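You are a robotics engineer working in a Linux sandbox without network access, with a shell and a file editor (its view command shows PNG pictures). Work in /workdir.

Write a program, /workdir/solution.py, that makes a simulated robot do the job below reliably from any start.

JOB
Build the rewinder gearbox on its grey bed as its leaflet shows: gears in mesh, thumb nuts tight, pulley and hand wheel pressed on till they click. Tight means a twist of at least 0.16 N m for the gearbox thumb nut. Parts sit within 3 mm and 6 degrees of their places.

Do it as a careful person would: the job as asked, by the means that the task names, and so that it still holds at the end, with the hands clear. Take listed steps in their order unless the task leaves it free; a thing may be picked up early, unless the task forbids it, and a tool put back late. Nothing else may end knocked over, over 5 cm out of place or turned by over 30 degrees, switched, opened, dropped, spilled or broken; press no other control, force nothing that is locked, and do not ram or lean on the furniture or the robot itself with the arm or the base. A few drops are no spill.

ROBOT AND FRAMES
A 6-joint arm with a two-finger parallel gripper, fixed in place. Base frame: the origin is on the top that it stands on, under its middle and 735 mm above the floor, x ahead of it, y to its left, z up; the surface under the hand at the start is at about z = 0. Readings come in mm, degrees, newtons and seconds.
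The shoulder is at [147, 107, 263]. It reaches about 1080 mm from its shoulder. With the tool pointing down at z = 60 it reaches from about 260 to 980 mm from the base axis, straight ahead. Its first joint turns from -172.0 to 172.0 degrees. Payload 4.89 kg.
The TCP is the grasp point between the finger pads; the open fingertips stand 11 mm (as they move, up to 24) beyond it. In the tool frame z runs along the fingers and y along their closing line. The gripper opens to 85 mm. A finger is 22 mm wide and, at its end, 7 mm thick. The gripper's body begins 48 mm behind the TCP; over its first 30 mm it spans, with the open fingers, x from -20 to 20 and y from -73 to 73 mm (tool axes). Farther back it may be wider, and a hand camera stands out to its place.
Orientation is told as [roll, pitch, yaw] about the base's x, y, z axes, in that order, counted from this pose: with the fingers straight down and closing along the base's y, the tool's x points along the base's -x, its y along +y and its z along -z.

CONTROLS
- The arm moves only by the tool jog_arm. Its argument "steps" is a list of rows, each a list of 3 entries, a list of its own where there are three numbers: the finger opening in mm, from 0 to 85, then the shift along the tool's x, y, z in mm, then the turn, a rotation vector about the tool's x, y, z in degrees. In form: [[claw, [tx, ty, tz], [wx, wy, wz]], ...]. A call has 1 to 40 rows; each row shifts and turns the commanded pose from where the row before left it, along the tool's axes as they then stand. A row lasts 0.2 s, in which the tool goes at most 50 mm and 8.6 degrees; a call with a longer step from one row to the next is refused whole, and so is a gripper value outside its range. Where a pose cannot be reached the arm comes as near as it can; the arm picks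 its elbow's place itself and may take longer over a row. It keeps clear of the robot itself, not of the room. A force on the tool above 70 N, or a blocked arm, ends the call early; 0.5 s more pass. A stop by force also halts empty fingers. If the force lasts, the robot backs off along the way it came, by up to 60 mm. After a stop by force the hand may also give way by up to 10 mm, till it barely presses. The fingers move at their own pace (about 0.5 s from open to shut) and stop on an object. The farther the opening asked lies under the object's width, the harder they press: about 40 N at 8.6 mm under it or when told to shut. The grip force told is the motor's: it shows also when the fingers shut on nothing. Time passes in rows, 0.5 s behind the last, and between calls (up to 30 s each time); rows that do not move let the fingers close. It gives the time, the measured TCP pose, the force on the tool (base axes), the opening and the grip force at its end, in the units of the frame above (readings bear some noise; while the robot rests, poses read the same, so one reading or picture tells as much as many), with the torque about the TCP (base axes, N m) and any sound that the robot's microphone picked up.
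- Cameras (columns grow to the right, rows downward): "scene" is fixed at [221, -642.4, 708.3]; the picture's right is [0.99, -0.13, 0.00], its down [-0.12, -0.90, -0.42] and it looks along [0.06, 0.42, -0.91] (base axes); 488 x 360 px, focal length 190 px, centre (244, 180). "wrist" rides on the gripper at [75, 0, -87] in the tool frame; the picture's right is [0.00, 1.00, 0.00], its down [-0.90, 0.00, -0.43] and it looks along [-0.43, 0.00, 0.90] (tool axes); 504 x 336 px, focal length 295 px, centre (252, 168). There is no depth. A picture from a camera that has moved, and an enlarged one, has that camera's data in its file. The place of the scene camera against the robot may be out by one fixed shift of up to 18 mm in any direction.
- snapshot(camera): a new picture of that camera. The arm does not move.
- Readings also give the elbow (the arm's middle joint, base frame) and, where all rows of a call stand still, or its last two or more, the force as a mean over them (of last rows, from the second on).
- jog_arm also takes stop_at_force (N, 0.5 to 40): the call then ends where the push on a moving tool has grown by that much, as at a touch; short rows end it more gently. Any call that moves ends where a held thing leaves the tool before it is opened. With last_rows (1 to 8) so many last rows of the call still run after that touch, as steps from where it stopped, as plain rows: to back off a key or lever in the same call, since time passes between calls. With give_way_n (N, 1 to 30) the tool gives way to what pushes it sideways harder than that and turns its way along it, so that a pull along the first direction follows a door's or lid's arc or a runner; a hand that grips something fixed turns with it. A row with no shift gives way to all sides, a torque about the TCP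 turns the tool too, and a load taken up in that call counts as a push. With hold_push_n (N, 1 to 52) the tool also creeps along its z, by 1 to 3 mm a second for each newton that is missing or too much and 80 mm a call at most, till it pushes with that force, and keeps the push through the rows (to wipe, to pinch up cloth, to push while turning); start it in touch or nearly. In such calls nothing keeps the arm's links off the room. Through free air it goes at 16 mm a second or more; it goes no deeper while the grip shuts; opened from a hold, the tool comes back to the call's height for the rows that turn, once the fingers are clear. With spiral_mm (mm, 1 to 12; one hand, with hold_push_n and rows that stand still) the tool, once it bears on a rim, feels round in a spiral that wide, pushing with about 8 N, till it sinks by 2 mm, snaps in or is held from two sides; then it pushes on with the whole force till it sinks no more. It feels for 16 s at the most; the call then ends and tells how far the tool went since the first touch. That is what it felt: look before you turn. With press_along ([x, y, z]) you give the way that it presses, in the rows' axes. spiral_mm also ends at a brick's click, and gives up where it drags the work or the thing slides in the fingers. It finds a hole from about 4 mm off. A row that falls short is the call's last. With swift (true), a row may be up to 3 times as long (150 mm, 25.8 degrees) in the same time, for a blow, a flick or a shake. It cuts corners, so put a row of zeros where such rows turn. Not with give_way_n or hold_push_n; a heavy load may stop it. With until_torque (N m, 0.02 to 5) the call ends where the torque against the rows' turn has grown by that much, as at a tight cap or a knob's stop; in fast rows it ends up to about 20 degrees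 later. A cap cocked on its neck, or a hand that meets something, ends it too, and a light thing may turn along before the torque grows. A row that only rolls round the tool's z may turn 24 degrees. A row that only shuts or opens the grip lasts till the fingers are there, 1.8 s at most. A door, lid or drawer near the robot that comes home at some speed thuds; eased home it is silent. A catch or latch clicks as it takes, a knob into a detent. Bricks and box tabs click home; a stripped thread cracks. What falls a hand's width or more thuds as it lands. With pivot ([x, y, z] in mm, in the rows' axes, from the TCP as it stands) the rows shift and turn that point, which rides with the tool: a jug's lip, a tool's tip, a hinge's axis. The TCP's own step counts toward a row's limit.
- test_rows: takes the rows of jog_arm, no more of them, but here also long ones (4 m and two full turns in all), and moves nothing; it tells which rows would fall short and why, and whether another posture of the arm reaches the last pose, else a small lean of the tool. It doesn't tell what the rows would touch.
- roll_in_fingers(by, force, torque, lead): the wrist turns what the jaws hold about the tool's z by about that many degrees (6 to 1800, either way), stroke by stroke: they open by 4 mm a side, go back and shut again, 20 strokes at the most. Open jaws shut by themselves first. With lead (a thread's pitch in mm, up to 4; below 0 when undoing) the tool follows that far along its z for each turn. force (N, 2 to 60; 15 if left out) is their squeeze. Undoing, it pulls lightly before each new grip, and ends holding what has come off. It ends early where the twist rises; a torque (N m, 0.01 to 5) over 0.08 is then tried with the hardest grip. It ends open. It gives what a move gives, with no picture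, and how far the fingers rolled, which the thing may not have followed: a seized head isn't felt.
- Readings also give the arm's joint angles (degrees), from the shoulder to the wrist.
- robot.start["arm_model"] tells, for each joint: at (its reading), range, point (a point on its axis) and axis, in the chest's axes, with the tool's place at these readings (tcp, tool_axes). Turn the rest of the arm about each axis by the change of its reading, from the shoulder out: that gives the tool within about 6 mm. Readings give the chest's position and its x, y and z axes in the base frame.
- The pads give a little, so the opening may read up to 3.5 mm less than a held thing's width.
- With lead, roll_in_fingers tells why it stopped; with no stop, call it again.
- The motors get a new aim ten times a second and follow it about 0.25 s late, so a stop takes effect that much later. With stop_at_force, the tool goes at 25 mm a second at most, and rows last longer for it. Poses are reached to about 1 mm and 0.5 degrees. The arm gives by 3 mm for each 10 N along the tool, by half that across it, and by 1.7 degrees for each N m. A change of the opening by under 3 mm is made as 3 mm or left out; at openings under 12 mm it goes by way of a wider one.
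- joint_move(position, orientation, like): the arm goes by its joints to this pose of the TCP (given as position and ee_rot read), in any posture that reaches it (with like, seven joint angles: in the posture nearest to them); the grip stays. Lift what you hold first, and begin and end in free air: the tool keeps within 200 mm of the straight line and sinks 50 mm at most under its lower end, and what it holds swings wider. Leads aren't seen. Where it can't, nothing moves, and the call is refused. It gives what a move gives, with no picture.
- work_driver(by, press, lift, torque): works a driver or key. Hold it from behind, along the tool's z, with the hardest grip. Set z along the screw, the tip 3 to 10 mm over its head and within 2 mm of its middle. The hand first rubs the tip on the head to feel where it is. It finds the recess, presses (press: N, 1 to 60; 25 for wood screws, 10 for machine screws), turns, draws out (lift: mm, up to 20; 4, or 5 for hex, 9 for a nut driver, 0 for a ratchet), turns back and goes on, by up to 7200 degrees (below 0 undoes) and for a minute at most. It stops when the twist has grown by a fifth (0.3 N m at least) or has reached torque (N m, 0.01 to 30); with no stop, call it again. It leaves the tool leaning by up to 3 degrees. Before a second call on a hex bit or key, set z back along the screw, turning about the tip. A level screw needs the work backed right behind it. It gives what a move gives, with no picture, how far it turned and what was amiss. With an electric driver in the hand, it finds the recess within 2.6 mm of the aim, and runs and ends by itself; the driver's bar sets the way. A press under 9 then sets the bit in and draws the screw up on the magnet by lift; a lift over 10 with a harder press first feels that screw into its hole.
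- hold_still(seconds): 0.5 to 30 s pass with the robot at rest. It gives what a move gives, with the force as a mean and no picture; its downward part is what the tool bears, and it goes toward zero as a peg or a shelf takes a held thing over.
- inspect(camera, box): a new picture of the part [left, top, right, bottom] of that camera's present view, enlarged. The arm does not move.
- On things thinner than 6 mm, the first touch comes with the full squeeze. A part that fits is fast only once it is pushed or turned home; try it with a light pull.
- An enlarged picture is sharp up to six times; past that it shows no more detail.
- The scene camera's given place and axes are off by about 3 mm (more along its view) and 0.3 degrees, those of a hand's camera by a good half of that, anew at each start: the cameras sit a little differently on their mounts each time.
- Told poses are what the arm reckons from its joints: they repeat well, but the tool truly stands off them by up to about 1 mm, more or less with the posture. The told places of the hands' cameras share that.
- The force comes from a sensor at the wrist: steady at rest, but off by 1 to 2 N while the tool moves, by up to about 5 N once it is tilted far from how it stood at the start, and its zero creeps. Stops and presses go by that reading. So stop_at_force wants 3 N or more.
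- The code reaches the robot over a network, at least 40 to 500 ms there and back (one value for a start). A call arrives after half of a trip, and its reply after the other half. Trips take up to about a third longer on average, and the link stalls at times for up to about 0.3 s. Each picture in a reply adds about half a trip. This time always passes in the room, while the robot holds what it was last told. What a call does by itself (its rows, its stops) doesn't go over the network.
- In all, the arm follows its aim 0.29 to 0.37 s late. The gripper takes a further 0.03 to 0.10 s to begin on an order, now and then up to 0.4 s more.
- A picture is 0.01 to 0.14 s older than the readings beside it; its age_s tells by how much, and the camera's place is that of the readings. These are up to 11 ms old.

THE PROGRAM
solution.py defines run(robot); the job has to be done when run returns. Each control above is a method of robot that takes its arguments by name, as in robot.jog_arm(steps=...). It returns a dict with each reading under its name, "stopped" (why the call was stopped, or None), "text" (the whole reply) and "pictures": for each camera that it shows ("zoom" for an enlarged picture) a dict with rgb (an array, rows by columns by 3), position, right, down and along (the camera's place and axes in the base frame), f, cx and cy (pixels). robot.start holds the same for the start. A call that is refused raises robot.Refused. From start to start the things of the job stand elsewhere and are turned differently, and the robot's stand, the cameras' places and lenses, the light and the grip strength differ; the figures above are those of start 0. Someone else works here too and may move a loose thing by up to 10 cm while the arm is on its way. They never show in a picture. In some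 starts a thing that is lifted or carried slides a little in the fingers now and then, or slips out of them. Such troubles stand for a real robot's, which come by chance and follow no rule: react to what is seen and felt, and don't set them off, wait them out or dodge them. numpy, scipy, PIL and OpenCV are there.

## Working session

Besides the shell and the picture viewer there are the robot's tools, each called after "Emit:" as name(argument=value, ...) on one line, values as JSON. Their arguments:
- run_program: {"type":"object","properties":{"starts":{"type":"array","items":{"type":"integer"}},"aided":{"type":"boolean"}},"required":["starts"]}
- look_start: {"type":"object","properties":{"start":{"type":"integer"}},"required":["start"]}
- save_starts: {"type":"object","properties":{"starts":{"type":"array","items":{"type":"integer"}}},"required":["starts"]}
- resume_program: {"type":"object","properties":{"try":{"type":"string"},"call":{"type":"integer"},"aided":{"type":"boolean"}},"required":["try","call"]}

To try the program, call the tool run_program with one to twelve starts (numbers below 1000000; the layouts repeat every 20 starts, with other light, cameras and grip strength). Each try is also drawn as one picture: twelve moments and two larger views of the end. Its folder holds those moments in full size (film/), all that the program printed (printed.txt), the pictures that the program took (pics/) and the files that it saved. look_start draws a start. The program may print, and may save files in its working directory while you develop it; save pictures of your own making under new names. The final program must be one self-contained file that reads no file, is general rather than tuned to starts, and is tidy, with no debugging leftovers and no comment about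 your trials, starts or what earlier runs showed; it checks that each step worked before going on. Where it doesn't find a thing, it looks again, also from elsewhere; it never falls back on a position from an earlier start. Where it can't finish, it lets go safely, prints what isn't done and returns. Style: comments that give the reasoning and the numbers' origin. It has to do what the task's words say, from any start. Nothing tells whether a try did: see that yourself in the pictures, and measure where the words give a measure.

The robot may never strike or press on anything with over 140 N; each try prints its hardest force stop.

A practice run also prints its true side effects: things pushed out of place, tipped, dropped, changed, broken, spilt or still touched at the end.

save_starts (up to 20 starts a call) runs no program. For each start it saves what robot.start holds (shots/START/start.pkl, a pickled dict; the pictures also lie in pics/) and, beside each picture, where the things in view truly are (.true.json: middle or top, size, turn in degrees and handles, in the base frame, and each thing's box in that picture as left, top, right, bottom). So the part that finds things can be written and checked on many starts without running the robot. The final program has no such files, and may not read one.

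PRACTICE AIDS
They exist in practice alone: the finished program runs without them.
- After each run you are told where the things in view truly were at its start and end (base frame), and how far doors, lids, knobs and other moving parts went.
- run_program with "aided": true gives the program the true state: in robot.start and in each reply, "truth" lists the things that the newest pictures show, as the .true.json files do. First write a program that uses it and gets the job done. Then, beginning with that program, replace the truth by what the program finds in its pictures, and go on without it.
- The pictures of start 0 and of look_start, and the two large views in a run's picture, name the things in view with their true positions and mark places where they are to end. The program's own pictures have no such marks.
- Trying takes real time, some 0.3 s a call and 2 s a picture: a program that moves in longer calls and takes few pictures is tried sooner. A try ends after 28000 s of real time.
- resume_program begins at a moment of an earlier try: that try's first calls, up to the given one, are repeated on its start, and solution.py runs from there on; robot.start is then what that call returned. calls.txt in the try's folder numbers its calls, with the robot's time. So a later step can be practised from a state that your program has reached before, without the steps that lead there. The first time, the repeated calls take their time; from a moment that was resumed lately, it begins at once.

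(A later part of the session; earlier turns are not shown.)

```bash
cd /workdir; cat src/a_base.py src/b_pics.py
```

```text
import functools
import itertools
import math
import re

import cv2
import numpy as np
from scipy.optimize import least_squares
from scipy.spatial import cKDTree
from scipy.spatial.distance import cdist
from scipy.spatial.transform import Rotation

# ---------------------------------------------------------------- geometry

UP = np.array([0.0, 0.0, 1.0])
DOWN = np.diag([-1.0, 1.0, -1.0])       # the tool's axes at roll = pitch = yaw = 0


def turn(vector):
    """Rotation matrix of a rotation vector in degrees."""
    return Rotation.from_rotvec(np.asarray(vector, float), degrees=True).as_matrix()


def turn_of(matrix):
    return Rotation.from_matrix(matrix).as_rotvec(degrees=True)


def about_z(angle):
    c, s = math.cos(math.radians(angle)), math.sin(math.radians(angle))
    return np.array([[c, -s, 0.0], [s, c, 0.0], [0.0, 0.0, 1.0]])


def about_y(angle):
    c, s = math.cos(math.radians(angle)), math.sin(math.radians(angle))
    return np.array([[c, 0.0, s], [0.0, 1.0, 0.0], [-s, 0.0, c]])


def tool_axes(yaw, lean=0.0):
    """Fingers down, closing level; a positive lean raises the camera's side."""
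    return about_z(yaw) @ about_y(lean) @ DOWN


def heading(vector):
    return math.degrees(math.atan2(vector[1], vector[0]))


def along(angle):
    return about_z(angle)[:, 0]


def wrap(angle, period=360.0):
    return (angle + period / 2) % period - period / 2


def unit(vector):
    return vector / np.linalg.norm(vector, axis=-1, keepdims=True)


def apart(a, b):
    """Level distance of two points."""
    return math.hypot(a[0] - b[0], a[1] - b[1])


def at_height(point, z):
    return np.array([point[0], point[1], z], float)


def climb(merit, x, spread, tries):
    """Improves x by random steps that shrink from `spread` to a tenth of it: (merit, x)."""
    dice, x, best = np.random.default_rng(0), np.array(x, float), merit(x)
    for size in np.geomspace(1, 0.1, tries):
        trial = x + size * dice.normal(0, spread) * (dice.random(len(x)) < 0.6)
        value = merit(trial)
        if value > best:
            best, x = value, trial
    return best, x


class Pose:
    """A place and axes (columns) in an outer frame."""

    def __init__(self, p, R=None):
        self.p = np.array(p, float)
        self.R = np.eye(3) if R is None else np.array(R, float)

    def __matmul__(self, inner):
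        return Pose(self.p + self.R @ inner.p, self.R @ inner.R)

    def inverse(self):
        return Pose(-self.R.T @ self.p, self.R.T)

    def out(self, points):
        return np.asarray(points, float) @ self.R.T + self.p

    def into(self, points):
        return (np.asarray(points, float) - self.p) @ self.R

    def shifted(self, shift):
        return Pose(self.p + shift, self.R)

    def raised(self, dz):
        return Pose(self.p + UP * dz, self.R)

    def toward(self, other, share):
        return Pose(self.p + share * (other.p - self.p), turn(share * turn_of(other.R @ self.R.T)) @ self.R)


class Trouble(Exception):
    """A step did not work; the text says what was seen or felt."""


class NoWay(Trouble):
    """No clear way was found; the arm has not moved."""


class Missing(Trouble):
    """A part is not where the record has it."""


class Slipped(Trouble):
    """The held part has left the fingers."""


# ---------------------------------------------------------------- the arm

# Link lengths as robot.start["arm_model"] gives them.
SHOULDER = np.array([60.0, 0.0, 263.0])     # where the first two joint axes cross
UPPER_ARM, FOREARM = 425.0, 392.2
WRIST_ASIDE, WRIST_LINK, WRIST_TO_TCP = 134.0, 100.0, 242.0
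ROLL_LIMIT = 170.0                          # the last joint ends at 175 degrees
INNER_REACH = 285.0                         # nearer than this the wrist meets the robot's column


class Posture:
    """The arm's elbow-up posture for a tool pose."""

    def __init__(self, pose):
        z = pose.R[:, 2]
        self.wrist = pose.p - WRIST_TO_TCP * z
        w = self.wrist - SHOULDER
        self.radius = max(math.hypot(w[0], w[1]), WRIST_ASIDE + 1)
        self.swing = heading(w) - math.degrees(math.asin(WRIST_ASIDE / self.radius))
        ahead, left = along(self.swing), along(self.swing + 90)
        self.forearm_end = self.wrist - WRIST_LINK * unit(np.cross(z, left)) - WRIST_ASIDE * left
        a, b = (self.forearm_end - SHOULDER) @ ahead, self.forearm_end[2] - SHOULDER[2]
        self.stretch = math.hypot(a, b)
        fold = (UPPER_ARM ** 2 + self.stretch ** 2 - FOREARM ** 2) / (2 * UPPER_ARM * self.stretch)
        rise = math.atan2(b, a) + math.acos(min(1.0, max(-1.0, fold)))
        self.elbow = SHOULDER + UPPER_ARM * (math.cos(rise) * ahead + math.sin(rise) * UP)
        y0 = unit(left - (left @ z) * z)
        y = pose.R[:, 1]
        self.roll = math.degrees(math.atan2(np.cross(y0, y) @ z, y0 @ y))

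    def reachable(self, spare=0.0):
        # 5 mm short of the straight arm the elbow still bends by 13 degrees and steers well.
        return (self.stretch < UPPER_ARM + FOREARM - 5 - spare and self.radius > INNER_REACH + spare
                and abs(self.roll) < ROLL_LIMIT - spare / 2)


def between(a, b, arc=False):
    """Poses from a to b, one row apart. The last joint is never led through its end stop;
    with arc the way goes round the robot's column instead of straight."""
    whole = turn_of(b.R @ a.R.T)
    pa, pb = Posture(a), Posture(b)
    spin = (pb.swing - pa.swing) - (pb.roll - pa.roll)
    if np.linalg.norm(whole) < 30 and abs(spin) < 90:
        spin = 0.0
    rest = turn_of(about_z(-spin) @ b.R @ a.R.T)
    ra, rb = apart(a.p, SHOULDER), apart(b.p, SHOULDER)
    ha, hb = heading(a.p - SHOULDER), heading(b.p - SHOULDER)
    length = math.hypot(max(ra, rb) * math.radians(hb - ha), rb - ra, b.p[2] - a.p[2]) if arc else np.linalg.norm(b.p - a.p)
    count = max(1, math.ceil(length / 45), math.ceil((abs(spin) + np.linalg.norm(rest)) / 8))     # a row's limits: 50 mm, 8.6 degrees
    poses = []
    for t in np.arange(1, count + 1) / count:
        p = a.p + t * (b.p - a.p)
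        if arc:
            p = at_height(SHOULDER + along(ha + t * (hb - ha)) * (ra + t * (rb - ra)), p[2])
        poses.append(Pose(p, about_z(t * spin) @ turn(t * rest) @ a.R))
    return poses


class Arm:
    """Turns poses into rows of jog_arm and keeps the newest readings."""

    def __init__(self, robot):
        self.robot = robot
        self.heard = []
        self.take(robot.start)
        self.claw = 85.0

    def take(self, reply):
        R = Rotation.from_euler("xyz", reply["ee_rot"], degrees=True).as_matrix() @ DOWN
        self.pose = self.aim = Pose(reply["position"], R)
        self.force = np.array(reply["contact_force"], float)
        self.gap = reply["finger_gap"]
        if reply.get("heard"):
            self.heard.append(str(reply["heard"]))
        return reply

    def rows(self, poses):
        rows, before = [], self.aim
        for pose in poses:
            step = before.inverse() @ pose
            rows.append([float(self.claw), step.p.tolist(), turn_of(step.R).tolist()])
            before = pose
        return rows

    def still(self, count):
        return [[float(self.claw), [0.0, 0.0, 0.0], [0.0, 0.0, 0.0]] for _ in range(count)]

    def jog(self, rows, **options):
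        """Runs the rows, 40 a call; returns why it stopped early, or None."""
        for first in range(0, len(rows), 40):
            stopped = self.take(self.robot.jog_arm(steps=rows[first:first + 40], **options))["stopped"]
            if stopped and "left the tool" in stopped:
                raise Slipped("it slipped out of the fingers")
            if stopped:
                return stopped
        return None

    def follow(self, poses, **options):
        """Rows count from the commanded pose, which is not told, so `aim` keeps track of it."""
        stopped = self.jog(self.rows(poses) + self.still(1), **options)
        miss = poses[-1].inverse() @ self.pose
        if not stopped and np.linalg.norm(self.force) > 4:
            self.aim = poses[-1]        # the arm gives under a load
        elif not stopped and np.linalg.norm(miss.p) < 1.5:
            # The servo lands within 0.6 mm, so only a share of a small miss is a wrong idea of the aim.
            self.aim = poses[-1] @ Pose(0.4 * miss.p, turn(0.4 * turn_of(miss.R)))
        return stopped

    def move(self, poses):
        """Goes through free air to the last of these poses."""
        for _ in range(3):
            stopped = self.follow(poses)
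            if stopped:
                raise Trouble("the arm was stopped: " + stopped)
            if np.linalg.norm(self.pose.p - poses[-1].p) < 1.5:
                return
            poses = between(self.aim, poses[-1])
        if np.linalg.norm(self.pose.p - poses[-1].p) > 6:
            raise Trouble("the arm does not get where it should")

    def go(self, pose):
        self.move(between(self.aim, pose))

    def feel(self, pose, force, by_way_of=()):
        """Goes toward the pose till it meets that force; tells whether it met something."""
        poses = [self.aim]
        for goal in (*by_way_of, pose):
            poses += between(poses[-1], goal)
        if not self.follow(poses[1:], stop_at_force=force):
            return np.linalg.norm(self.force) > 4
        # After such a stop the commanded pose lies on the rows' line, as far along as the tool got.
        line = [a.toward(b, np.clip((self.pose.p - a.p) @ (b.p - a.p) / (np.sum((b.p - a.p) ** 2) + 1e-9), 0, 1))
                for a, b in zip(poses, poses[1:])]
        self.aim = min(line, key=lambda k: np.linalg.norm(k.p - self.pose.p))
        return True

    def allows(self, poses):
        """Whether the robot's own check for reach and self-collision passes these poses."""
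        picks = poses[::-1][::len(poses) // 40 + 1][::-1]
        return "would fall short" not in self.robot.test_rows(steps=self.rows(picks))

    def set_claw(self, opening):
        self.claw = opening
        self.follow([self.aim])


# ---------------------------------------------------------------- pictures

# The hand camera as the robot's description gives it: right, down and along in the tool's axes.
MOUNT = Pose([75.0, 0.0, -87.0], np.array([[0.0, 1.0, 0.0], [-0.9027, 0.0, -0.4302], [-0.4302, 0.0, 0.9027]]).T)
MOUNT.R = Rotation.from_matrix(MOUNT.R).as_matrix()
WIDTH, HEIGHT = 504, 336


def tip_reach(gap):
    """How far the fingertips stand beyond the TCP. Each finger swings on a 57.5 mm link,
    which gives the described 11 mm when open and 24 mm when shut."""
    return math.sqrt(57.5 ** 2 - (gap / 2 - 5.7) ** 2) - 33.0


class View:
    """A picture of the hand camera and the pose of the tool that it was taken from."""

    def __init__(self, eye, picture, tool, gap):
        self.eye, self.tool, self.gap = eye, tool, gap
        self.f, self.centre = picture["f"], np.array([picture["cx"], picture["cy"]], float)
        self.rgb = np.asarray(picture["rgb"], np.float32) if "rgb" in picture else None
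        self.slopes, self.paints, self.open = {}, {}, None

    @property
    def camera(self):
        return self.tool @ self.eye.mount

    def project(self, points, camera=None):
        q = (camera or self.camera).into(points)
        return self.centre + self.f * q[..., :2] / np.maximum(q[..., 2:], 1e-3)

    def rays(self, pixels):
        q = (np.asarray(pixels, float) - self.centre) / self.f
        return np.concatenate([q, np.ones_like(q[..., :1])], -1) @ self.camera.R.T

    def on_level(self, pixels, z):
        rays, origin = self.rays(pixels), self.camera.p
        return origin + rays * (z - origin[2]) / np.minimum(rays[..., 2:], -1e-3)

    def scale(self, point):
        """Pixels a millimetre at that point."""
        return self.f / max(self.camera.into(point)[2], 1.0)

    def behind_fingers(self, points):
        """Whether the line of sight to each point passes through a finger or its links."""
        origin, q = self.eye.mount.p, self.tool.into(points)
        tip, hidden = tip_reach(self.gap), np.zeros(q.shape[:-1], bool)
        for x in (19.0, 11.5, 8.0, 4.0, 0.0, -4.0, -8.0, -11.5):
            t = (x - origin[0]) / np.minimum(q[..., 0] - origin[0], -1e-3)
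            y = np.abs(origin[1] + t * (q[..., 1] - origin[1])) - self.gap / 2
            back = tip - (origin[2] + t * (q[..., 2] - origin[2]))
            hidden |= (t < 1) & (back > (-1 if x < 12 else 36)) & (y > -0.6) & (y < 10 + 0.6 * back)
        return hidden

    def shows(self, points, border=3):
        pixels = self.project(points)
        inside = (pixels > border).all(-1) & (pixels < [WIDTH - border, HEIGHT - border]).all(-1)
        return inside & ~self.behind_fingers(points)

    def slope(self, blur):
        """Structure tensor of the colour picture, in units of its own grain."""
        if blur not in self.slopes:
            smooth = cv2.GaussianBlur(self.rgb, (0, 0), blur)
            gx, gy = (cv2.Sobel(smooth, cv2.CV_32F, i, 1 - i) for i in (1, 0))
            tensor = np.dstack([(gx * gx).sum(2), (gx * gy).sum(2), (gy * gy).sum(2)])
            self.slopes[blur] = tensor / max(np.percentile(tensor[..., 0] + tensor[..., 2], 45), 1.0)
        return self.slopes[blur]

    def edge_strength(self, pixels, normals, blur):
        t = sample(self.slope(blur), pixels)
        nx, ny = normals[..., 0], normals[..., 1]
        return np.sqrt(np.maximum(t[..., 0] * nx * nx + 2 * t[..., 1] * nx * ny + t[..., 2] * ny * ny, 0))


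def sample(image, pixels):
    """Bilinear look-up on a 2-D array of pixel places; a pixel's middle is at +0.5."""
    q = np.clip(pixels - 0.5, -9, 9999).astype(np.float32)
    return cv2.remap(image, q[..., 0], q[..., 1], cv2.INTER_LINEAR)


class Eye:
    """The hand camera, with its mount as calibrated at this start."""

    def __init__(self, arm):
        self.arm = arm
        self.mount = MOUNT
        self.lens = {key: arm.robot.start["pictures"]["wrist"][key] for key in ("f", "cx", "cy")}
        self.wood = None            # the bench's chroma, which takes out the camera's colour cast

    def blind(self, tool, gap=85.0):
        """The geometry of a picture from that pose, without taking it."""
        return View(self, self.lens, tool, gap)

    def view(self, picture):
        # The picture's axes are told more finely than ee_rot, so the tool's axes come from them.
        axes = np.stack([picture["right"], picture["down"], picture["along"]], 1)
        R = Rotation.from_matrix(axes).as_matrix() @ MOUNT.R.T
        return View(self, picture, Pose(self.arm.pose.p, R), self.arm.gap)

    def wide(self):
        return self.view(self.arm.robot.snapshot(camera="wrist")["pictures"]["wrist"])

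    def close(self, points, margin):
        """An enlarged picture of these points, with a margin in mm; six times at the most."""
        blind = self.blind(self.arm.pose)
        points = np.atleast_2d(points)
        pixels, pad = blind.project(points), margin * blind.scale(points.mean(0))
        low, high = pixels.min(0) - pad, pixels.max(0) + pad
        high_px = 2 * int(min(max((high[1] - low[1]) / 2, (high[0] - low[0]) / 3, 28), HEIGHT / 2))
        size = np.array([high_px * 3 // 2, high_px])
        corner = np.clip((low + high - size) / 2, 0, [WIDTH, HEIGHT] - size).astype(int)
        reply = self.arm.robot.inspect(camera="wrist", box=[int(k) for k in (*corner, *(corner + size))])
        return self.view(reply["pictures"]["zoom"])


def level_grid(frame, half_u, half_v, step):
    """Points of a level raster round a frame's origin; rows run along its y, columns along its x."""
    u, v = np.meshgrid(np.arange(-half_u, half_u + 1e-6, step), np.arange(-half_v, half_v + 1e-6, step))
    return frame.out(np.dstack([u, v, np.zeros_like(u)]))


def chroma(rgb):
    """Log red/green, log blue/green and log brightness; the first two hardly change with shade."""
    logs = np.log(rgb + 4.0)
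    return np.stack([logs[..., 0] - logs[..., 1], logs[..., 2] - logs[..., 1], np.log(rgb.max(-1) + 4.0)], -1)


def wood_chroma(view):
    """The commonest warm colour of a picture of the bench."""
    c = chroma(cv2.GaussianBlur(view.rgb, (0, 0), 1.5)).reshape(-1, 3)
    warm = c[(c[:, 0] - c[:, 1] > 0.25) & (c[:, 2] > math.log(45))]
    if len(warm) < 2000:
        return None
    middle = np.median(warm[:, :2], 0)
    for _ in range(5):
        near = warm[np.abs(warm[:, :2] - middle).max(1) < 0.08]
        middle = near[:, :2].mean(0) if len(near) else middle
    return middle


def against_wood(view, wood, blur=0.8):
    """Chroma and brightness of each pixel, counted from those of the bench."""
    c = chroma(cv2.GaussianBlur(view.rgb, (0, 0), blur))
    c[..., :2] -= wood
    bench = ((np.abs(c[..., :2]).max(2) < 0.08) & (c[..., 2] > np.percentile(c[..., 2], 75) - 0.7)).astype(np.float32)
    overall = np.median(c[..., 2][bench > 0]) if bench.sum() > 200 else np.median(c[..., 2])
    small = [cv2.resize(k, None, fx=0.125, fy=0.125, interpolation=cv2.INTER_AREA) for k in (bench * c[..., 2], bench)]
    total, weight = (cv2.GaussianBlur(k, (0, 0), 4) for k in small)
    c[..., 2] -= cv2.resize((total + 0.01 * overall) / (weight + 0.01), (WIDTH, HEIGHT))
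    return c
```

```bash
cd /workdir; cat src/c_fit.py src/d_parts.py
```

```text
# ---------------------------------------------------------------- fitting edges

ALL, NEAR, FAR = 0, 1, -1       # which half of a ring can be seen, as from the camera


class Outline:
    """The edges of a thing in its own frame: rings about its z (radius, height, half, and
    optionally x, y), round walls (radius, from, to) and straight lines (start, end)."""

    def __init__(self, rings=(), walls=(), lines=()):
        self.rings, self.walls, self.lines = rings, walls, lines

    def edges(self, pose, view):
        """Points on the edges that the view shows, with their directions."""
        eye = pose.into(view.camera.p)
        points, ways = [], []
        for radius, z, half, *middle in self.rings:
            a = np.linspace(0, 2 * math.pi, int(np.clip(8 * radius, 32, 90)), endpoint=False)
            out = np.stack([np.cos(a), np.sin(a), 0 * a], 1)
            ring = radius * out + [*(middle or (0, 0)), z]
            facing = (out * unit(eye - ring)).sum(1)
            seen = np.ones(len(a), bool) if half == ALL else facing > 0.04 if half == NEAR else facing < -0.02
            points.append(ring[seen])
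            ways.append(np.cross(UP, out)[seen])
        lines = [(np.array(a, float), np.array(b, float)) for a, b in self.lines]
        for radius, low, high in self.walls:
            off = math.hypot(eye[0], eye[1])
            if off > 2 * radius:
                for side in (-1, 1):
                    rim = radius * along(heading(eye) + side * math.degrees(math.acos(radius / off)))
                    lines.append((rim + UP * low, rim + UP * high))
        for a, b in lines:
            count = int(np.clip(np.linalg.norm(b - a) / 1.5, 3, 40))
            points.append(np.linspace(a, b, count))
            ways.append(np.tile(unit(b - a), (count, 1)))
        points, ways = pose.out(np.concatenate(points)), np.concatenate(ways) @ pose.R.T
        seen = view.shows(points)
        points, ways = points[seen], ways[seen]
        pixels = view.project(points)
        run = unit(view.project(points + 0.01 * ways) - pixels + 1e-12)
        return points, pixels, run[:, ::-1] * [1, -1]


def edge_score(view, pixels, normals, blur):
    """0 to 1 for each point: how clearly an edge runs there in the expected direction."""
    s = view.edge_strength(pixels, normals, blur) - 1.5 * view.edge_strength(pixels, normals[..., ::-1] * [1, -1], blur)
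    s = np.maximum(s, 0)
    return s / (s + 3)


def slide(view, outline, pose, span, ways=np.eye(3)[:2]):
    """Shifts the outline along two directions, by up to span mm, to where it meets most edges."""
    score = 0.0
    for last in (False, True):
        points, pixels, normals = outline.edges(pose, view)
        if len(points) < 12:
            return pose, 0.0
        scale = view.scale(points.mean(0))
        step = 0.8 / scale if last else max(span / 18, 1.0 / scale)
        ticks = np.arange(-math.ceil(span / step), math.ceil(span / step) + 1) * step
        shifts = np.stack(np.meshgrid(ticks, ticks), -1).reshape(-1, 2)
        rate = np.stack([view.project(points + way) - pixels for way in ways])
        blur = 1.0 if last else min(3.0, max(1.0, round(0.6 * step * scale)))
        scores = edge_score(view, pixels + np.tensordot(shifts, rate, 1), normals, blur).mean(1)
        pose, score, span = pose.shifted(shifts[scores.argmax()] @ ways), scores.max(), 1.5 * step
    return pose, score


def refine(views, outline, pose, freedom, reaches=(4, 3, 2, 2)):
    """Least-squares fit of the outline to the nearest edges, within reaches (pixels).
    freedom lists (shift, turn) pairs in the base frame, each as large as is thought likely.
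    Returns the pose and the share of the outline that lies on an edge."""
    shifts, turns = (np.array([k[i] for k in freedom], float) for i in (0, 1))
    start, amount, share = pose, np.zeros(len(freedom)), 0.0
    for reach in reaches:
        rates, offsets, weights = [], [], []
        for view in views:
            points, pixels, normals = outline.edges(pose, view)
            if len(points) < 6:
                continue
            ticks = np.arange(-reach - 0.25, reach + 0.3, 0.25)
            s = view.edge_strength(pixels[:, None] + normals[:, None] * ticks[:, None], normals[:, None], 1.0)
            crest = (s[:, 1:-1] >= s[:, :-2]) & (s[:, 1:-1] > s[:, 2:])
            merit = np.where(crest, s[:, 1:-1] * np.exp(-(ticks[1:-1] / reach) ** 2), 0)
            strength = merit.max(1)
            offsets.append(ticks[1:-1][merit.argmax(1)])
            weights.append(np.where(strength > 2.2, strength / (strength + 4), 0))
            moved = [points + 0.01 * (shift + np.cross(np.radians(spin), points - pose.p)) for shift, spin in zip(shifts, turns)]
            rates.append(np.stack([((view.project(m) - pixels) * normals).sum(1) / 0.01 for m in moved], 1))
        if not rates:
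            return start, 0.0
        rate, offset, weight = np.concatenate(rates), np.concatenate(offsets), np.concatenate(weights)
        change = np.zeros(len(freedom))
        for tolerance in (reach, reach / 2, 0.7, 0.7):
            # Neighbouring points share their errors, so each counts as 2 px uncertain.
            w = weight / (1 + ((offset - rate @ change) / tolerance) ** 2) / 2.0 ** 2
            change = np.linalg.solve(rate.T @ (rate * w[:, None]) + np.eye(len(amount)), rate.T @ (w * offset) - amount)
        amount += change
        pose = Pose(start.p + amount @ shifts, turn(amount @ turns) @ start.R)
        share = np.mean((weight > 0) & (np.abs(offset - rate @ change) < 1.2))
    return pose, share


NONE = np.zeros(3)
ON_BENCH = [([5, 0, 0], NONE), ([0, 5, 0], NONE)]
YAW_FREE = [(NONE, [0, 0, 3])]


def meeting(far, first, near, second, height):
    """Joins the fits of a part in two views, each made as if the bench were at its known height.
    That height is good to 1.5 mm and a fit to 0.5 mm; the nearer view counts more."""
    slants = [(pose.raised(height).p - view.camera.p) / (pose.p[2] + height - view.camera.p[2])
              for view, pose in ((far, first), (near, second))]
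    gap, spread = second.p - first.p, slants[1] - slants[0]
    dz = -(gap @ spread) / (spread @ spread + (0.5 / 1.5) ** 2)
    return Pose(0.3 * (first.p + dz * slants[0]) + 0.7 * (second.p + dz * slants[1]), second.R)


# ---------------------------------------------------------------- the bed

# Measured from pictures. The bed's frame: x along the holes from the purple gear's place to the
# orange one's, y toward the leaflet, z from the bench.
BED_TOP = 22.0
HOLES = (-54.0, -18.0, 18.0, 54.0)
STUDS = (-100.0, 100.0)
STUD_TOP = 90.0
BORE_TOP = BED_TOP - 1.2     # under the faint chamfer begins the dark bore, the edge that shows best
HOLE = Outline(rings=[(4.05, BORE_TOP, ALL)])
BED_HOLES = Outline(rings=[(*ring, u, 0.0) for u in HOLES for ring in HOLE.rings])


def bar_kernel(angle, step, parts):
    """A raster pattern of rectangles (half length, half width, weight), turned by the angle."""
    size = math.hypot(*np.max(parts, 0)[:2]) // step * step
    q = np.abs(level_grid(Pose(NONE), size, size, step) @ about_z(angle))
    kernel = np.zeros(q.shape[:2], np.float32)
    for half_u, half_v, weight in parts:
        kernel[(q[..., 0] <= half_u) & (q[..., 1] <= half_v)] = weight
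    for sign in (1, -1):
        kernel[kernel * sign > 0] /= max(np.abs(kernel[kernel * sign > 0]).sum(), 1e-9)
    return kernel


def best_bar(mask, grid, step, parts):
    """Where and at what angle a pattern of rectangles matches a mask best: (score, pose)."""
    best = (-1.0, None)
    for angle in range(0, 180, 4):
        match = cv2.filter2D(mask, -1, bar_kernel(angle, step, parts), borderType=cv2.BORDER_CONSTANT)
        at = np.unravel_index(match.argmax(), match.shape)
        if match[at] > best[0]:
            best = (float(match[at]), Pose(grid[at], about_z(angle)))
    return best


def hole_contrast(view, bed, span, twist):
    """Shifts and turns the bed till four dark spots lie at its holes: (contrast, pose)."""
    light = np.log(cv2.GaussianBlur(view.rgb.mean(2), (0, 0), max(0.6, 1.2 * view.scale(bed.p))) + 4)
    ticks = np.linspace(-span, span, 25)
    shifts = np.stack([*np.meshgrid(ticks, ticks), np.zeros((25, 25))], -1).reshape(-1, 1, 3)
    spots = np.array([[u + du, dv, BED_TOP] for u in HOLES for du, dv in ((0, 0), (-10, 0), (10, 0), (0, -10), (0, 10))])
    best = (-1.0, bed)
    for angle in np.linspace(-twist, twist, 9):
        pose = Pose(bed.p, about_z(angle) @ bed.R)
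        value = sample(light, view.project(pose.out(spots) + shifts)).reshape(-1, 4, 5)
        contrast = value[..., 1:].min(2) - value[..., 0]
        contrast = 0.8 * contrast.min(1) + 0.2 * contrast.mean(1)
        if contrast.max() > best[0]:
            best = (float(contrast.max()), pose.shifted(shifts[contrast.argmax(), 0]))
    return best


def spot_bed(view, wood):
    """The bed in an overview: a dark grey 256 x 68 mm bar with four holes. None if it isn't there."""
    c = against_wood(view, wood)
    grey = (np.abs(c[..., 0] + 0.24) < 0.16) & (np.abs(c[..., 1] - 0.38) < 0.2) & (c[..., 2] < -0.1) & (c[..., 2] > -1.5)
    grid = level_grid(Pose([560, 0, 8]), 480, 720, 4)
    mask = sample(grey.astype(np.float32), view.project(grid)) * view.shows(grid)
    score, bed = best_bar(mask.astype(np.float32), grid, 4, [(150, 56, -1), (134, 40, 0), (126, 32, 1)])
    if score < 0.5:
        return None
    contrast, bed = hole_contrast(view, Pose(at_height(bed.p, 0), bed.R), 14, 5)
    return bed if contrast > 0.2 else None


def label_side(view, bed):
    """Above 0 if the bed's white lettering lies toward its -y, as it has to."""
    ink = []
    for side in (-1, 1):
        grid = level_grid(bed @ Pose([0, 26 * side, 8]), 45, 5, 0.5)
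        strip = sample(view.rgb.mean(2), view.project(grid))
        ink.append(np.diff(cv2.GaussianBlur(strip, (0, 0), 1), axis=1).std() / strip.mean())
    return ink[0] - ink[1]


def calibrate(eye, views, bed):
    """Finds the camera's true mount and the bed's place together, from the holes as seen with the
    hand turned several ways. Returns the bed and the error that is left, in mm."""
    sights = []
    for view in views:
        rough, _ = slide(view, BED_HOLES, hole_contrast(view, bed, 9, 2)[1], 1.5)
        rough, _ = refine([view], BED_HOLES, rough, ON_BENCH + YAW_FREE)
        for u in HOLES:
            hole, share = refine([view], HOLE, rough @ Pose([u, 0, 0]), ON_BENCH, (2, 2))
            if share > 0.4:
                sights.append((view, u, view.project(hole.raised(BORE_TOP).p)))
    if min(sum(u == hole for _, u, _ in sights) for hole in HOLES) < 3:
        return bed, math.inf

    def apply(x):
        eye.mount = MOUNT @ Pose(x[:3], turn(x[3:6]))
        return Pose(bed.p + x[6:9], about_z(x[9]) @ bed.R)

    def errors(x):
        pose = apply(x)
        misses = [(view.on_level(pixel, pose.p[2] + BORE_TOP) - pose.out([u, 0, 0]))[:2] for view, u, pixel in sights]
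        # A sighting is good to 0.1 mm; the mount is off by some 2 mm and 0.2 degrees.
        return np.concatenate([np.ravel(misses) / 0.1, x[:3] / 2.0, x[3:6] / 0.2])

    result = least_squares(errors, np.zeros(10), loss="soft_l1")
    return apply(result.x), 0.1 * float(np.sqrt(np.mean(result.fun[:-6] ** 2)))


# ---------------------------------------------------------------- the parts

def circle(radius, z, count):
    a = np.linspace(0, 2 * math.pi, count, endpoint=False)
    return np.stack([radius * np.cos(a), radius * np.sin(a), z + 0 * a], 1)


class Disc:
    """An upright cylinder: corners span its hull, points lie on its faces about 6 mm apart."""

    def __init__(self, radius, low, high, x=0.0):
        count = max(8, int(radius * 1.2))
        self.volume, self.middle = math.pi * radius ** 2 * (high - low), (low + high) / 2
        self.corners = np.concatenate([circle(radius, z, 20) for z in (low, high)]) + [x, 0, 0]
        wall = [circle(radius, z, count) for z in np.linspace(low, high, math.ceil((high - low) / 9) + 1)]
        face = [circle(r, high, max(6, int(r * 1.2))) for r in np.arange(radius - 6, 0, -7.0)]
        self.points = np.concatenate(wall + face + [[[0, 0, high]]]) + [x, 0, 0]


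class Block:
    def __init__(self, half_x, half_y, top):
        self.volume, self.middle = 4 * half_x * half_y * top, top / 2
        self.corners = np.array([[x, y, z] for x in (-half_x, half_x) for y in (-half_y, half_y) for z in (0, top)], float)
        x, y = (np.linspace(-h, h, math.ceil(h / 3) + 1) for h in (half_x, half_y))
        self.points = np.stack(np.meshgrid(x, y, [top]), -1).reshape(-1, 3)


class Grip:
    """A stretch of a part's axis over which it is `width` wide; the pads need `least` mm of it."""

    def __init__(self, width, low, high, least=7.0):
        self.width, self.low, self.high, self.least = width, low, high, min(least, 0.75 * (high - low))


class Kind:
    """A kind of part; its frame lies in the middle of its foot. It is fitted with the first of its grips
    and the fingertips at height `tips`. Once fallen, its axis rests at one of the tilts in `rests`.
    It looks the same after a turn by `period` about its z; `sweep` is room for what may be anywhere round it."""

    def __init__(self, name, colour, solids, outline, grips=(), tips=0.0, rests=(), period=0, sweep=()):
        self.name, self.colour, self.solids, self.outline = name, colour, solids, outline
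        self.grips, self.tips, self.rests, self.period = grips, tips, rests, period
        self.points = np.concatenate([solid.points for solid in (*solids, *sweep)])
        self.corners = np.concatenate([solid.corners for solid in solids])
        self.radius, self.height = np.hypot(*self.corners.T[:2]).max(), self.corners[:, 2].max()
        self.centre = UP * np.average([k.middle for k in solids], weights=[k.volume for k in solids])
        self.either_way = len(solids) == 1          # a plain cylinder or bar has no top
        self.topple = math.degrees(math.atan2(self.radius, self.centre[2]))     # tilted less, it falls back on its foot

    def resting(self, spot, angle, tilt=0.0):
        """Its pose on a level surface, with its centre over the spot and its top tilted toward that heading."""
        R = about_z(angle) @ about_y(tilt)
        return Pose(spot - at_height(R @ self.centre, (self.corners @ R[2]).min()), R)


def spacer_kind(name, h):
    outline = Outline(rings=[(7.3, h, ALL), (4.2, h - 0.8, ALL), (7.5, 0.3, NEAR)], walls=[(7.5, 1, h - 1)])
    return Kind(name + " spacer", "white", [Disc(7.5, 0, h)], outline, [Grip(15, 0, h)], max(2.0, h - 22.0), (90,))


def hub_outline(low, h):
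    return Outline(rings=[(4.2, h - 0.8, ALL), (6.0, h, ALL), (7.0, h - 1, FAR)], walls=[(7.0, low, h - 2)])


# All sizes were measured from enlarged pictures. The fingers take 20 mm of a part's length where
# it has so much, and keep 2 mm over the bench or over a gear's big wheel. On the pulley they go
# down to the bench, to get both of its thin flanges. The tilts at rest follow from the shapes.
WHEEL, PINION, BY_THE_WHEEL = Disc(25.5, 0, 8), Disc(13.5, 8, 19), Grip(51, 0, 8)
PINION_BORE = Outline(rings=[(4.2, 18.2, ALL), (5.0, 19, FAR)])
SHAFT = Kind("shaft", "steel", [Disc(4, 0, 72)],
             Outline(rings=[(2.8, 72, ALL), (4.0, 70.8, ALL)], walls=[(4.0, 40, 69)]), [Grip(8, 46, 71, 5)], 52.0, (90,))
SPACERS = [spacer_kind(*k) for k in (("short", 8), ("medium", 18), ("long", 28), ("extra long", 38))]
PURPLE = Kind("purple gear", "purple", [WHEEL, PINION, Disc(7, 19, 62)], hub_outline(24, 62),
              [Grip(14, 22, 61, 10), BY_THE_WHEEL], 40.0, (109,))
GREEN, YELLOW = (Kind(colour + " gear", colour, [WHEEL, PINION], PINION_BORE, [Grip(27, 8, 19), BY_THE_WHEEL], 10.0, (90, 180))
                 for colour in ("green", "yellow"))
ORANGE = Kind("orange gear", "orange", [WHEEL, Disc(7, 8, 32)], hub_outline(10, 32),
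              [Grip(14, 8, 31, 10), BY_THE_WHEEL], 12.0, (90, 128))
GEARS = [PURPLE, GREEN, YELLOW, ORANGE]
PILLAR = Kind("pillar", "teal", [Disc(9, 0, 49)],
              Outline(rings=[(8.8, 49, ALL), (3.2, 48.2, ALL), (9.0, 0.3, NEAR)], walls=[(9.0, 1, 48)]), [Grip(18, 0, 49)], 28.0, (90,))
NUT = Kind("thumb nut", "red", [Disc(12.5, 0, 14)], Outline(rings=[(5.15, 14, ALL), (3.4, 14, ALL)]), [Grip(25, 0, 14)], 2.0, (90,))
PULLEY = Kind("pulley", "blue", [Disc(17, 0, 12.7), Disc(8.6, 12.7, 14)],
              Outline(rings=[(16.9, 12.6, ALL), (8.6, 14, ALL), (17.0, 0.3, NEAR)]), [Grip(34, 0, 12.7, 10)], 0.3, (90, 180))
HAND_WHEEL = Kind("hand wheel", "blue", [Disc(28, 0, 11), Disc(9.4, 11, 14)],
                  Outline(rings=[(27.8, 11, FAR), (9.4, 14, ALL), (28.0, 0.3, NEAR)]), [Grip(56, 0, 11)], 2.0, (94, 150),
                  sweep=[Disc(26, 11, 38)])     # its black handle
COVER_HOLES = ((-100, 3.3), (-54, 7.5), (-18, 4.4), (18, 4.4), (54, 7.5), (100, 3.3))
COVER = Kind("cover", "teal", [Block(112, 16, 8)],
             Outline(rings=[(r, 8, ALL, u, 0) for u, r in COVER_HOLES],
                     lines=[((-100, v, 8), (100, v, 8)) for v in (-16, 16)]), [Grip(32, 0, 8, 4)], 2.0, period=180)
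RACK = Kind("rack", "black", [Block(70, 18, 20)], None, period=180)
RACK_HOLES, RACK_FLOOR = (-51.0, -17.0, 17.0, 51.0), 4.0
LOOSE_KINDS = [RACK, COVER, *GEARS, HAND_WHEEL, PULLEY, PILLAR, NUT, *SPACERS]
BED_SOLIDS = [Block(134, 34, 8), Block(112, 16, BED_TOP)] + [Disc(3, BED_TOP, STUD_TOP, u) for u in STUDS]


def tilt_of(pose):
    return math.degrees(math.acos(np.clip(pose.R[2, 2], -1, 1)))


class Part:
    """A part on the bench; score tells how well it matched, from 0 to 1 for one seen from close by."""

    def __init__(self, kind, pose, score=0.0):
        self.kind, self.pose, self.score = kind, pose, score
        self.studied = self.fitted = False

    @property
    def points(self):
        return self.pose.out(self.kind.points)

    @property
    def place(self):
        return self.pose.out(self.kind.centre)

    @property
    def upright(self):
        return tilt_of(self.pose) < 3

    def overlaps(self, other):
        """Whether the middle of either lies within the other, as seen from above."""
        return any(np.hypot(*(a.points - b.place)[:, :2].T).min() < 7 for a, b in ((self, other), (other, self)))
```

```bash
cd /workdir; cat src/e_find.py src/f_room.py
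```

```text
# ---------------------------------------------------------------- finding things

# Chroma of each paint, counted from the bench's, as measured in pictures.
PAINTS = {"red": (0.96, 0.18), "green": (-0.72, -0.94), "orange": (0.89, -0.80), "purple": (0.48, 1.18),
          "teal": (-1.30, 0.12), "blue": (-0.62, 1.02), "yellow": (0.08, -1.32), "white": (-0.11, 0.19)}


def ramp(value, low, high):
    return np.clip((value - low) / (high - low), 0, 1).astype(np.float32)


def paint(view, colour):
    """0 to 1 for each pixel: how well it has that colour."""
    if colour not in view.paints:
        if "all" not in view.paints:
            view.paints["all"] = against_wood(view, view.eye.wood)
        c = view.paints["all"]
        if colour == "wood":
            share = ramp(np.hypot(c[..., 0], c[..., 1]), 0.15, 0.09) * ramp(c[..., 2], -1.4, -1.0)
        elif colour == "steel":
            share = 1 - paint(view, "wood")
        elif colour == "black":
            share = ramp(c[..., 2], -1.1, -1.5) * ramp(np.hypot(c[..., 0] + 0.1, c[..., 1] - 0.15), 0.6, 0.4)
        else:
            size = math.hypot(*PAINTS[colour])
            way = np.array(PAINTS[colour], np.float32) / size
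            depth, aside = c[..., :2] @ way / size, np.abs(c[..., :2] @ (way[::-1] * [1, -1]))
            share = ramp(depth, 0.25, 0.65) * ramp(aside / (0.04 + 0.36 * size * np.maximum(depth, 0.6)), 1.2, 0.8)
            if colour == "white":
                share *= ramp(depth, 2.6, 2.0) * ramp(c[..., 2], -1.9, -1.4)
        view.paints[colour] = share
    return view.paints[colour]


def hull_mask(view, hulls, corner=(0, 0), size=(WIDTH, HEIGHT)):
    """Which pixels of a part of the picture are covered by convex bodies (each as points)."""
    mask = np.zeros((2 * size[1], 2 * size[0]), np.uint8)
    for points in hulls:
        points = points[view.camera.into(points)[:, 2] > 8]
        if len(points) > 2:
            pixels = np.clip(2 * (view.project(points) - corner) - 0.5, -3e4, 3e4)
            cv2.fillConvexPoly(mask, cv2.convexHull((16 * pixels).astype(np.int32)), 255, cv2.LINE_8, 4)
    return cv2.resize(mask, tuple(size), interpolation=cv2.INTER_AREA).astype(np.float32) / 255


def open_pixels(view, hulls=()):
    """1 where the picture shows neither the fingers nor one of these bodies."""
    pixels = np.stack(np.meshgrid(np.arange(2, WIDTH, 4), np.arange(2, HEIGHT, 4)), -1)
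    fingers = view.behind_fingers(view.camera.p + 400 * view.rays(pixels)).astype(np.float32)
    covered = np.maximum(cv2.resize(fingers, (WIDTH, HEIGHT)), hull_mask(view, hulls))
    return (cv2.dilate(covered, np.ones((3, 3), np.uint8)) < 0.1).astype(np.float32)


def crop(image, corner, size):
    return cv2.warpAffine(image, np.array([[1, 0, -corner[0]], [0, 1, -corner[1]]], float), tuple(size), flags=cv2.INTER_NEAREST)


def silhouette_score(view, kind, pose, shifts):
    """For each shift of the part on the bench: by how much more its colour fills its silhouette than
    a band round it, and how much that counts, by the share of it that can be seen."""
    pixels = view.project(pose.out(kind.corners))
    moves = view.project(pose.out(kind.corners).mean(0) + shifts) - view.project(pose.out(kind.corners).mean(0))
    band, span = math.ceil(3.5 * view.scale(pose.p)), int(np.abs(moves).max()) + 2
    if (pixels.max(0) < 0).any() or (pixels.min(0) > [WIDTH, HEIGHT]).any() or np.ptp(pixels, axis=0).max() > 1200 or span > 300:
        return 0.0, 0.0
    corner = np.floor(pixels.min(0)).astype(int) - band
    size = np.ceil(pixels.max(0)).astype(int) + band - corner
    inside = hull_mask(view, [pose.out(solid.corners) for solid in kind.solids], corner, size)
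    ring = cv2.dilate(inside, cv2.getStructuringElement(cv2.MORPH_ELLIPSE, (2 * band + 1,) * 2)) - inside
    seen = crop(view.open, corner - span, size + 2 * span)
    colour = seen * crop(paint(view, kind.colour), corner - span, size + 2 * span)
    sums = [sample(cv2.matchTemplate(image, shape, cv2.TM_CCORR), moves[None] + span + 0.5)[0] / max(shape.sum(), 1)
            for shape in (inside, ring) for image in (colour, seen)]
    return sums[0] / (sums[1] + 0.01) - sums[2] / (sums[3] + 0.01), ramp(sums[1], 0.45, 0.95) * ramp(sums[3], 0.3, 0.6)


def match_silhouette(views, kind, pose, span):
    """The best place within span mm of the pose, by all views together: (score, pose)."""
    ticks = np.unique(np.linspace(-span, span, 13))
    shifts = np.stack(np.meshgrid(ticks, ticks, [0]), -1).reshape(-1, 3)
    total, weight = np.zeros(len(shifts)), np.full(len(shifts), 0.25)
    for view in views:
        score, share = silhouette_score(view, kind, pose, shifts)
        total, weight = total + score * share, weight + share
    best = (total / weight).argmax()
    return total[best] / weight[best], pose.shifted(shifts[best])


def blobs(view, kind):
    """Patches of the kind's colour and about its size: (middle on the bench, heading of its length)."""
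    mask = (paint(view, kind.colour) * view.open > 0.5).astype(np.uint8)
    count, labels, stats, _ = cv2.connectedComponentsWithStats(mask)
    sides = np.sort(np.ptp(kind.corners, axis=0))
    for label in np.flatnonzero(stats[1:, cv2.CC_STAT_AREA] > 12) + 1:
        x, y, w, h, area = stats[label]
        pixels = np.argwhere(labels[y:y + h, x:x + w] == label)[:, ::-1] + [x + 0.5, y + 0.5]
        spots = view.on_level(pixels[::area // 400 + 1], min(kind.centre[2], kind.radius))
        area /= view.scale(spots.mean(0)) ** 2
        if 0.3 * sides[0] * sides[1] < area < 2.0 * sides[1] * sides[2]:
            length = np.linalg.eigh(np.cov(spots[:, :2].T))[1][:, 1]
            yield at_height(spots.mean(0), 0), heading(length)


def best_rest(views, kind, spot, angle, tilts):
    """How a part near the spot stands or lies, with one of these tilts: (score, pose)."""
    def match(spot, angle, tilt, span):
        score, pose = match_silhouette(views, kind, kind.resting(spot, angle, tilt), span)
        return score - 0.03 * (tilt > 0), at_height(pose.out(kind.centre), spot[2]), angle, tilt

    whole = 180 if kind.either_way else 360
    best = max((match(spot, angle + a, tilt, 12) for tilt in tilts for a in range(0, whole, 20 if tilt % 180 else whole)), key=lambda k: k[0])
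    if best[0] > 0.2:
        turns = (-4, -2, 0, 2, 4) if kind.period else (-10, -5, 0, 5, 10) if best[3] % 180 else (0,)
        best = max((match(best[1], best[2] + a, best[3], 4) for a in turns), key=lambda k: k[0])
    return best[0], kind.resting(*best[1:])


def sightings(views, kind, inside, tilts):
    """All places where a part of this kind may be: (score, pose)."""
    tried = []
    for view in views:
        for spot, angle in blobs(view, kind):
            if inside(spot) and all(apart(spot, other) > 7 for other in tried):
                tried.append(spot)
                yield best_rest(views, kind, spot, angle, tilts)


def free_fit(views, kind, pose):
    """Fits a part's silhouettes with no surface taken for granted, for it may lean on something: (score, pose)."""
    def moved(x):
        R = pose.R @ turn([x[3], x[4], 0])
        return Pose(pose.out(kind.centre) + x[:3] - R @ kind.centre, R)

    score, x = climb(lambda x: match_silhouette(views, kind, moved(x), 0)[0], np.zeros(5), [3, 3, 3, 8, 8], 250)
    return score, moved(x)


def tent_points(half_width, half_depth, height, step=14.0):
    x, t = np.meshgrid(np.arange(-half_width, half_width + 1, step), np.linspace(-1, 1, int(height / step) * 2 + 1))
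    return np.stack([x, t * half_depth, (1 - np.abs(t)) * height], -1).reshape(-1, 3)


LEAFLET = (210.0, 96.0, 265.0)      # a tent card: half width, half depth, height


def find_leaflet(views, bed):
    """The leaflet faces the bed's +y side. It is found by the white margin along its foot and its
    sloping edges, with bare bench just outside of them. Returns (score, pose)."""
    w, d, h = LEAFLET

    def border(inset):
        foot = [(x, inset / math.hypot(d, h)) for x in np.linspace(-w + 12, w - 12, 14)]
        sides = [(side * (w - inset), t) for side in (-1, 1) for t in np.linspace(0.04, 0.3, 7)]
        return np.array([[x, -d + t * d, t * h] if t > 0 else [x, -d + inset, 0] for x, t in foot + sides])

    best = (0.0, bed @ Pose([0, 240, 0]))
    for spans, counts, inset in (((300, 130, 24), (41, 19, 13), 12), ((20, 20, 4), (11, 11, 9), 4), ((4, 4, 1), (9, 9, 5), 2)):
        u, v, angles = (np.linspace(-span, span, count) for span, count in zip(spans, counts))
        shifts = np.stack(np.meshgrid(u, v, [0]), -1).reshape(-1, 1, 3) @ bed.R.T
        start, best = best[1], (-1.0, None)
        for angle in angles:
            pose = Pose(start.p, about_z(angle) @ start.R)
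            total, weight = 0.0, 0.0
            for view in views:
                on, off = (view.project(pose.out(border(k)) + shifts) for k in (inset, -inset))
                seen = sample(view.open, on) * sample(view.open, off)
                wood = paint(view, "wood")
                total = total + seen * (sample(wood, off) - sample(wood, on)) * (0.5 + 0.5 * sample(paint(view, "white"), on))
                weight = weight + seen
            scores = (total / (weight + 0.3)).mean(1)
            if scores.max() > best[0]:
                best = (float(scores.max()), pose.shifted(shifts[scores.argmax(), 0]))
    return best


# ---------------------------------------------------------------- keeping clear

@functools.lru_cache(None)
def hand_boxes(gap):
    """The hand as boxes in the tool's axes, mirrored in y: corner, corner and the room to leave.
    The sizes are those described, and the linkage's as seen in pictures."""
    tip, g = tip_reach(gap), gap / 2
    swing = math.radians(33) - math.asin((g - 5.7) / 57.5)
    knee, heel = np.array([g + 31, tip - 51]), np.array([37 + 32 * math.cos(swing), -84 + 32 * math.sin(swing)])
    inner = 5.7 + (g - 5.7) * 29 / (tip + 33)
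    shin, calf = (2 * knee + heel) / 3, (knee + 2 * heel) / 3
    return np.array([
        (-11, g, tip - 20, 11, g + 8, tip, 0),                          # fingertips
        (-11, g, tip - 37, 11, g + 17, tip - 20, 1),                    # rest of the pads
        (-20, min(g, inner), -48, 20, g + 14, tip - 40, 1),             # inner links
        (-14, g, knee[1], 14, knee[0], tip - 37, 2),                    # outer links, in four steps
        (-14, g, shin[1], 14, max(knee[0], shin[0]), knee[1], 2),
        (-14, g, calf[1], 14, max(shin[0], calf[0]), shin[1], 2),
        (-14, -heel[0], heel[1] - 9, 14, heel[0], calf[1], 2),
        (-20, -42, -78, 20, 42, -48, 2),                                # body
        (-38, -42, -140, 38, 42, -78, 2),
        (38, -46, -104, 96, 46, -68, 5),                                # camera
    ], float)


def hand_corners(tool, gap, first=0):
    picks = [[x, y, z] for x in (0, 3) for y in (1, 4) for z in (2, 5)]
    corners = hand_boxes(gap)[first:, picks].reshape(-1, 3)
    return tool.out(np.concatenate([corners, corners * [1, -1, 1]]))


LINK_RADIUS = 44.0      # the wrist's links are 80 mm thick; the arm's model is good to some 4 mm


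def arm_spine(tool):
    """Points along the middle of the wrist's links and the forearm, with the ends of their housings."""
    posture = Posture(tool)
    wrist, end, z = posture.wrist, posture.forearm_end, tool.R[:, 2]
    middle = end + WRIST_ASIDE * along(posture.swing + 90)
    links = ((wrist + 110 * z, wrist - 20 * z, 6), (1.1 * wrist - 0.1 * middle, 1.1 * middle - 0.1 * wrist, 6),
             (middle, 1.15 * end - 0.15 * middle, 7), (end, posture.elbow, 14))
    return np.concatenate([np.linspace(*link) for link in links])


def box_distance(q, low, high):
    """Signed distance of points to boxes."""
    d = np.maximum(low - q[:, None], q[:, None] - high)
    return np.linalg.norm(np.maximum(d, 0), axis=2) + np.minimum(d.max(2), 0)


def clearance(tool, gap, points, load=None):
    """The least room in mm between the robot, with what it holds (points in the tool's axes),
    and the points; 30 stands for plenty."""
    room, q = 30.0, tool.into(points)
    near = q[(np.abs(q[:, 0] - 28) < 100) & (np.abs(q[:, 1]) < 105) & (np.abs(q[:, 2] + 58) < 112)]
    if len(near):
        boxes = hand_boxes(gap)
        near[:, 1] = np.abs(near[:, 1])
        room = min(room, (box_distance(near, boxes[:, :3], boxes[:, 3:6]) - boxes[:, 6]).min())
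    if load is not None and len(q):
        room = min(room, box_distance(q, load.min(0), load.max(0)).min())
    spine = arm_spine(tool)
    tall = points[points[:, 2] > spine[:, 2].min() - LINK_RADIUS - 30]
    return min(room, cdist(tall, spine).min() - LINK_RADIUS) if len(tall) else room


class Bench:
    """What is known to stand on the bench."""

    def __init__(self, bed):
        self.bed, self.parts = bed, []
        self.fixed = bed.out(np.concatenate([solid.points for solid in BED_SOLIDS]))
        self.hulls = [bed.out(solid.corners) for solid in BED_SOLIDS[:2]]
        self.wall = None                    # how far behind the bed the bench ends
        self.cells = level_grid(Pose(at_height(bed.p, 0), bed.R), 640, 480, 10)
        self.bare = np.zeros(self.cells.shape[:2], bool)        # where the bench's own top was seen
        self.clutter = np.zeros((0, 3))     # tops of whatever else may stand there

    def add_leaflet(self, pose):
        points = pose.out(tent_points(*LEAFLET))
        self.fixed = np.concatenate([self.fixed, points])
        self.hulls.append(points)

    def map_clutter(self, views):
        """A point that is seen in front of bare wood is empty. What can't be shown empty that way,
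        and is neither a part nor the bed or leaflet, is kept away from where there is a choice."""
        tops = np.zeros(self.bare.shape)
        filled, seen = np.ones(self.bare.shape, bool), np.zeros(self.bare.shape, bool)
        for z in range(0, 181, 20):
            points = self.cells + UP * z
            for view in views:
                pixels = view.project(points)
                visible = (sample(view.open, pixels) > 0.5) & (view.camera.into(points)[..., 2] > 8)
                filled &= ~(visible & (sample(cv2.erode(paint(view, "wood"), np.ones((3, 3))), pixels) > 0.5))
                seen |= visible & (z == 0)
            if z == 0:
                self.bare |= ~filled
            tops[filled & seen] = z + 20
        known = cKDTree(self.points()[:, :2]).query(self.cells[..., :2])[0] < 25
        self.clutter = (self.cells + tops[..., None] * UP)[(tops > 0) & ~known]
        wide = cv2.erode(self.bare.astype(np.uint8), np.ones((3, 3), np.uint8)) > 0
        self.wall = max(self.bed.into(self.cells[wide])[:, 1].max() + 15, self.bed.into(self.fixed)[:, 1].max())

    def points(self, without=None):
        return np.concatenate([self.fixed] + [part.points for part in self.parts if part is not without])

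    def points_near(self, point, without=None):
        points = self.points(without)
        return points[(np.hypot(*(points - point)[:, :2].T) < 380) | (points[:, 2] > 100)]

    def room(self, tool, gap, points, load=None):
        """The least room to these points, the bench's top and the wall; below 0 also where out of reach."""
        if not Posture(tool).reachable():
            return -50.0
        corners, spine = hand_corners(tool, gap, 2), arm_spine(tool)
        room = min(clearance(tool, gap, points, load), corners[:, 2].min() - 2, spine[:, 2].min() - LINK_RADIUS - 10)
        if self.wall is not None:
            behind = max(self.bed.into(corners)[:, 1].max(), self.bed.into(spine)[:, 1].max() + LINK_RADIUS)
            room = min(room, self.wall - 12 - behind)
        return room
```

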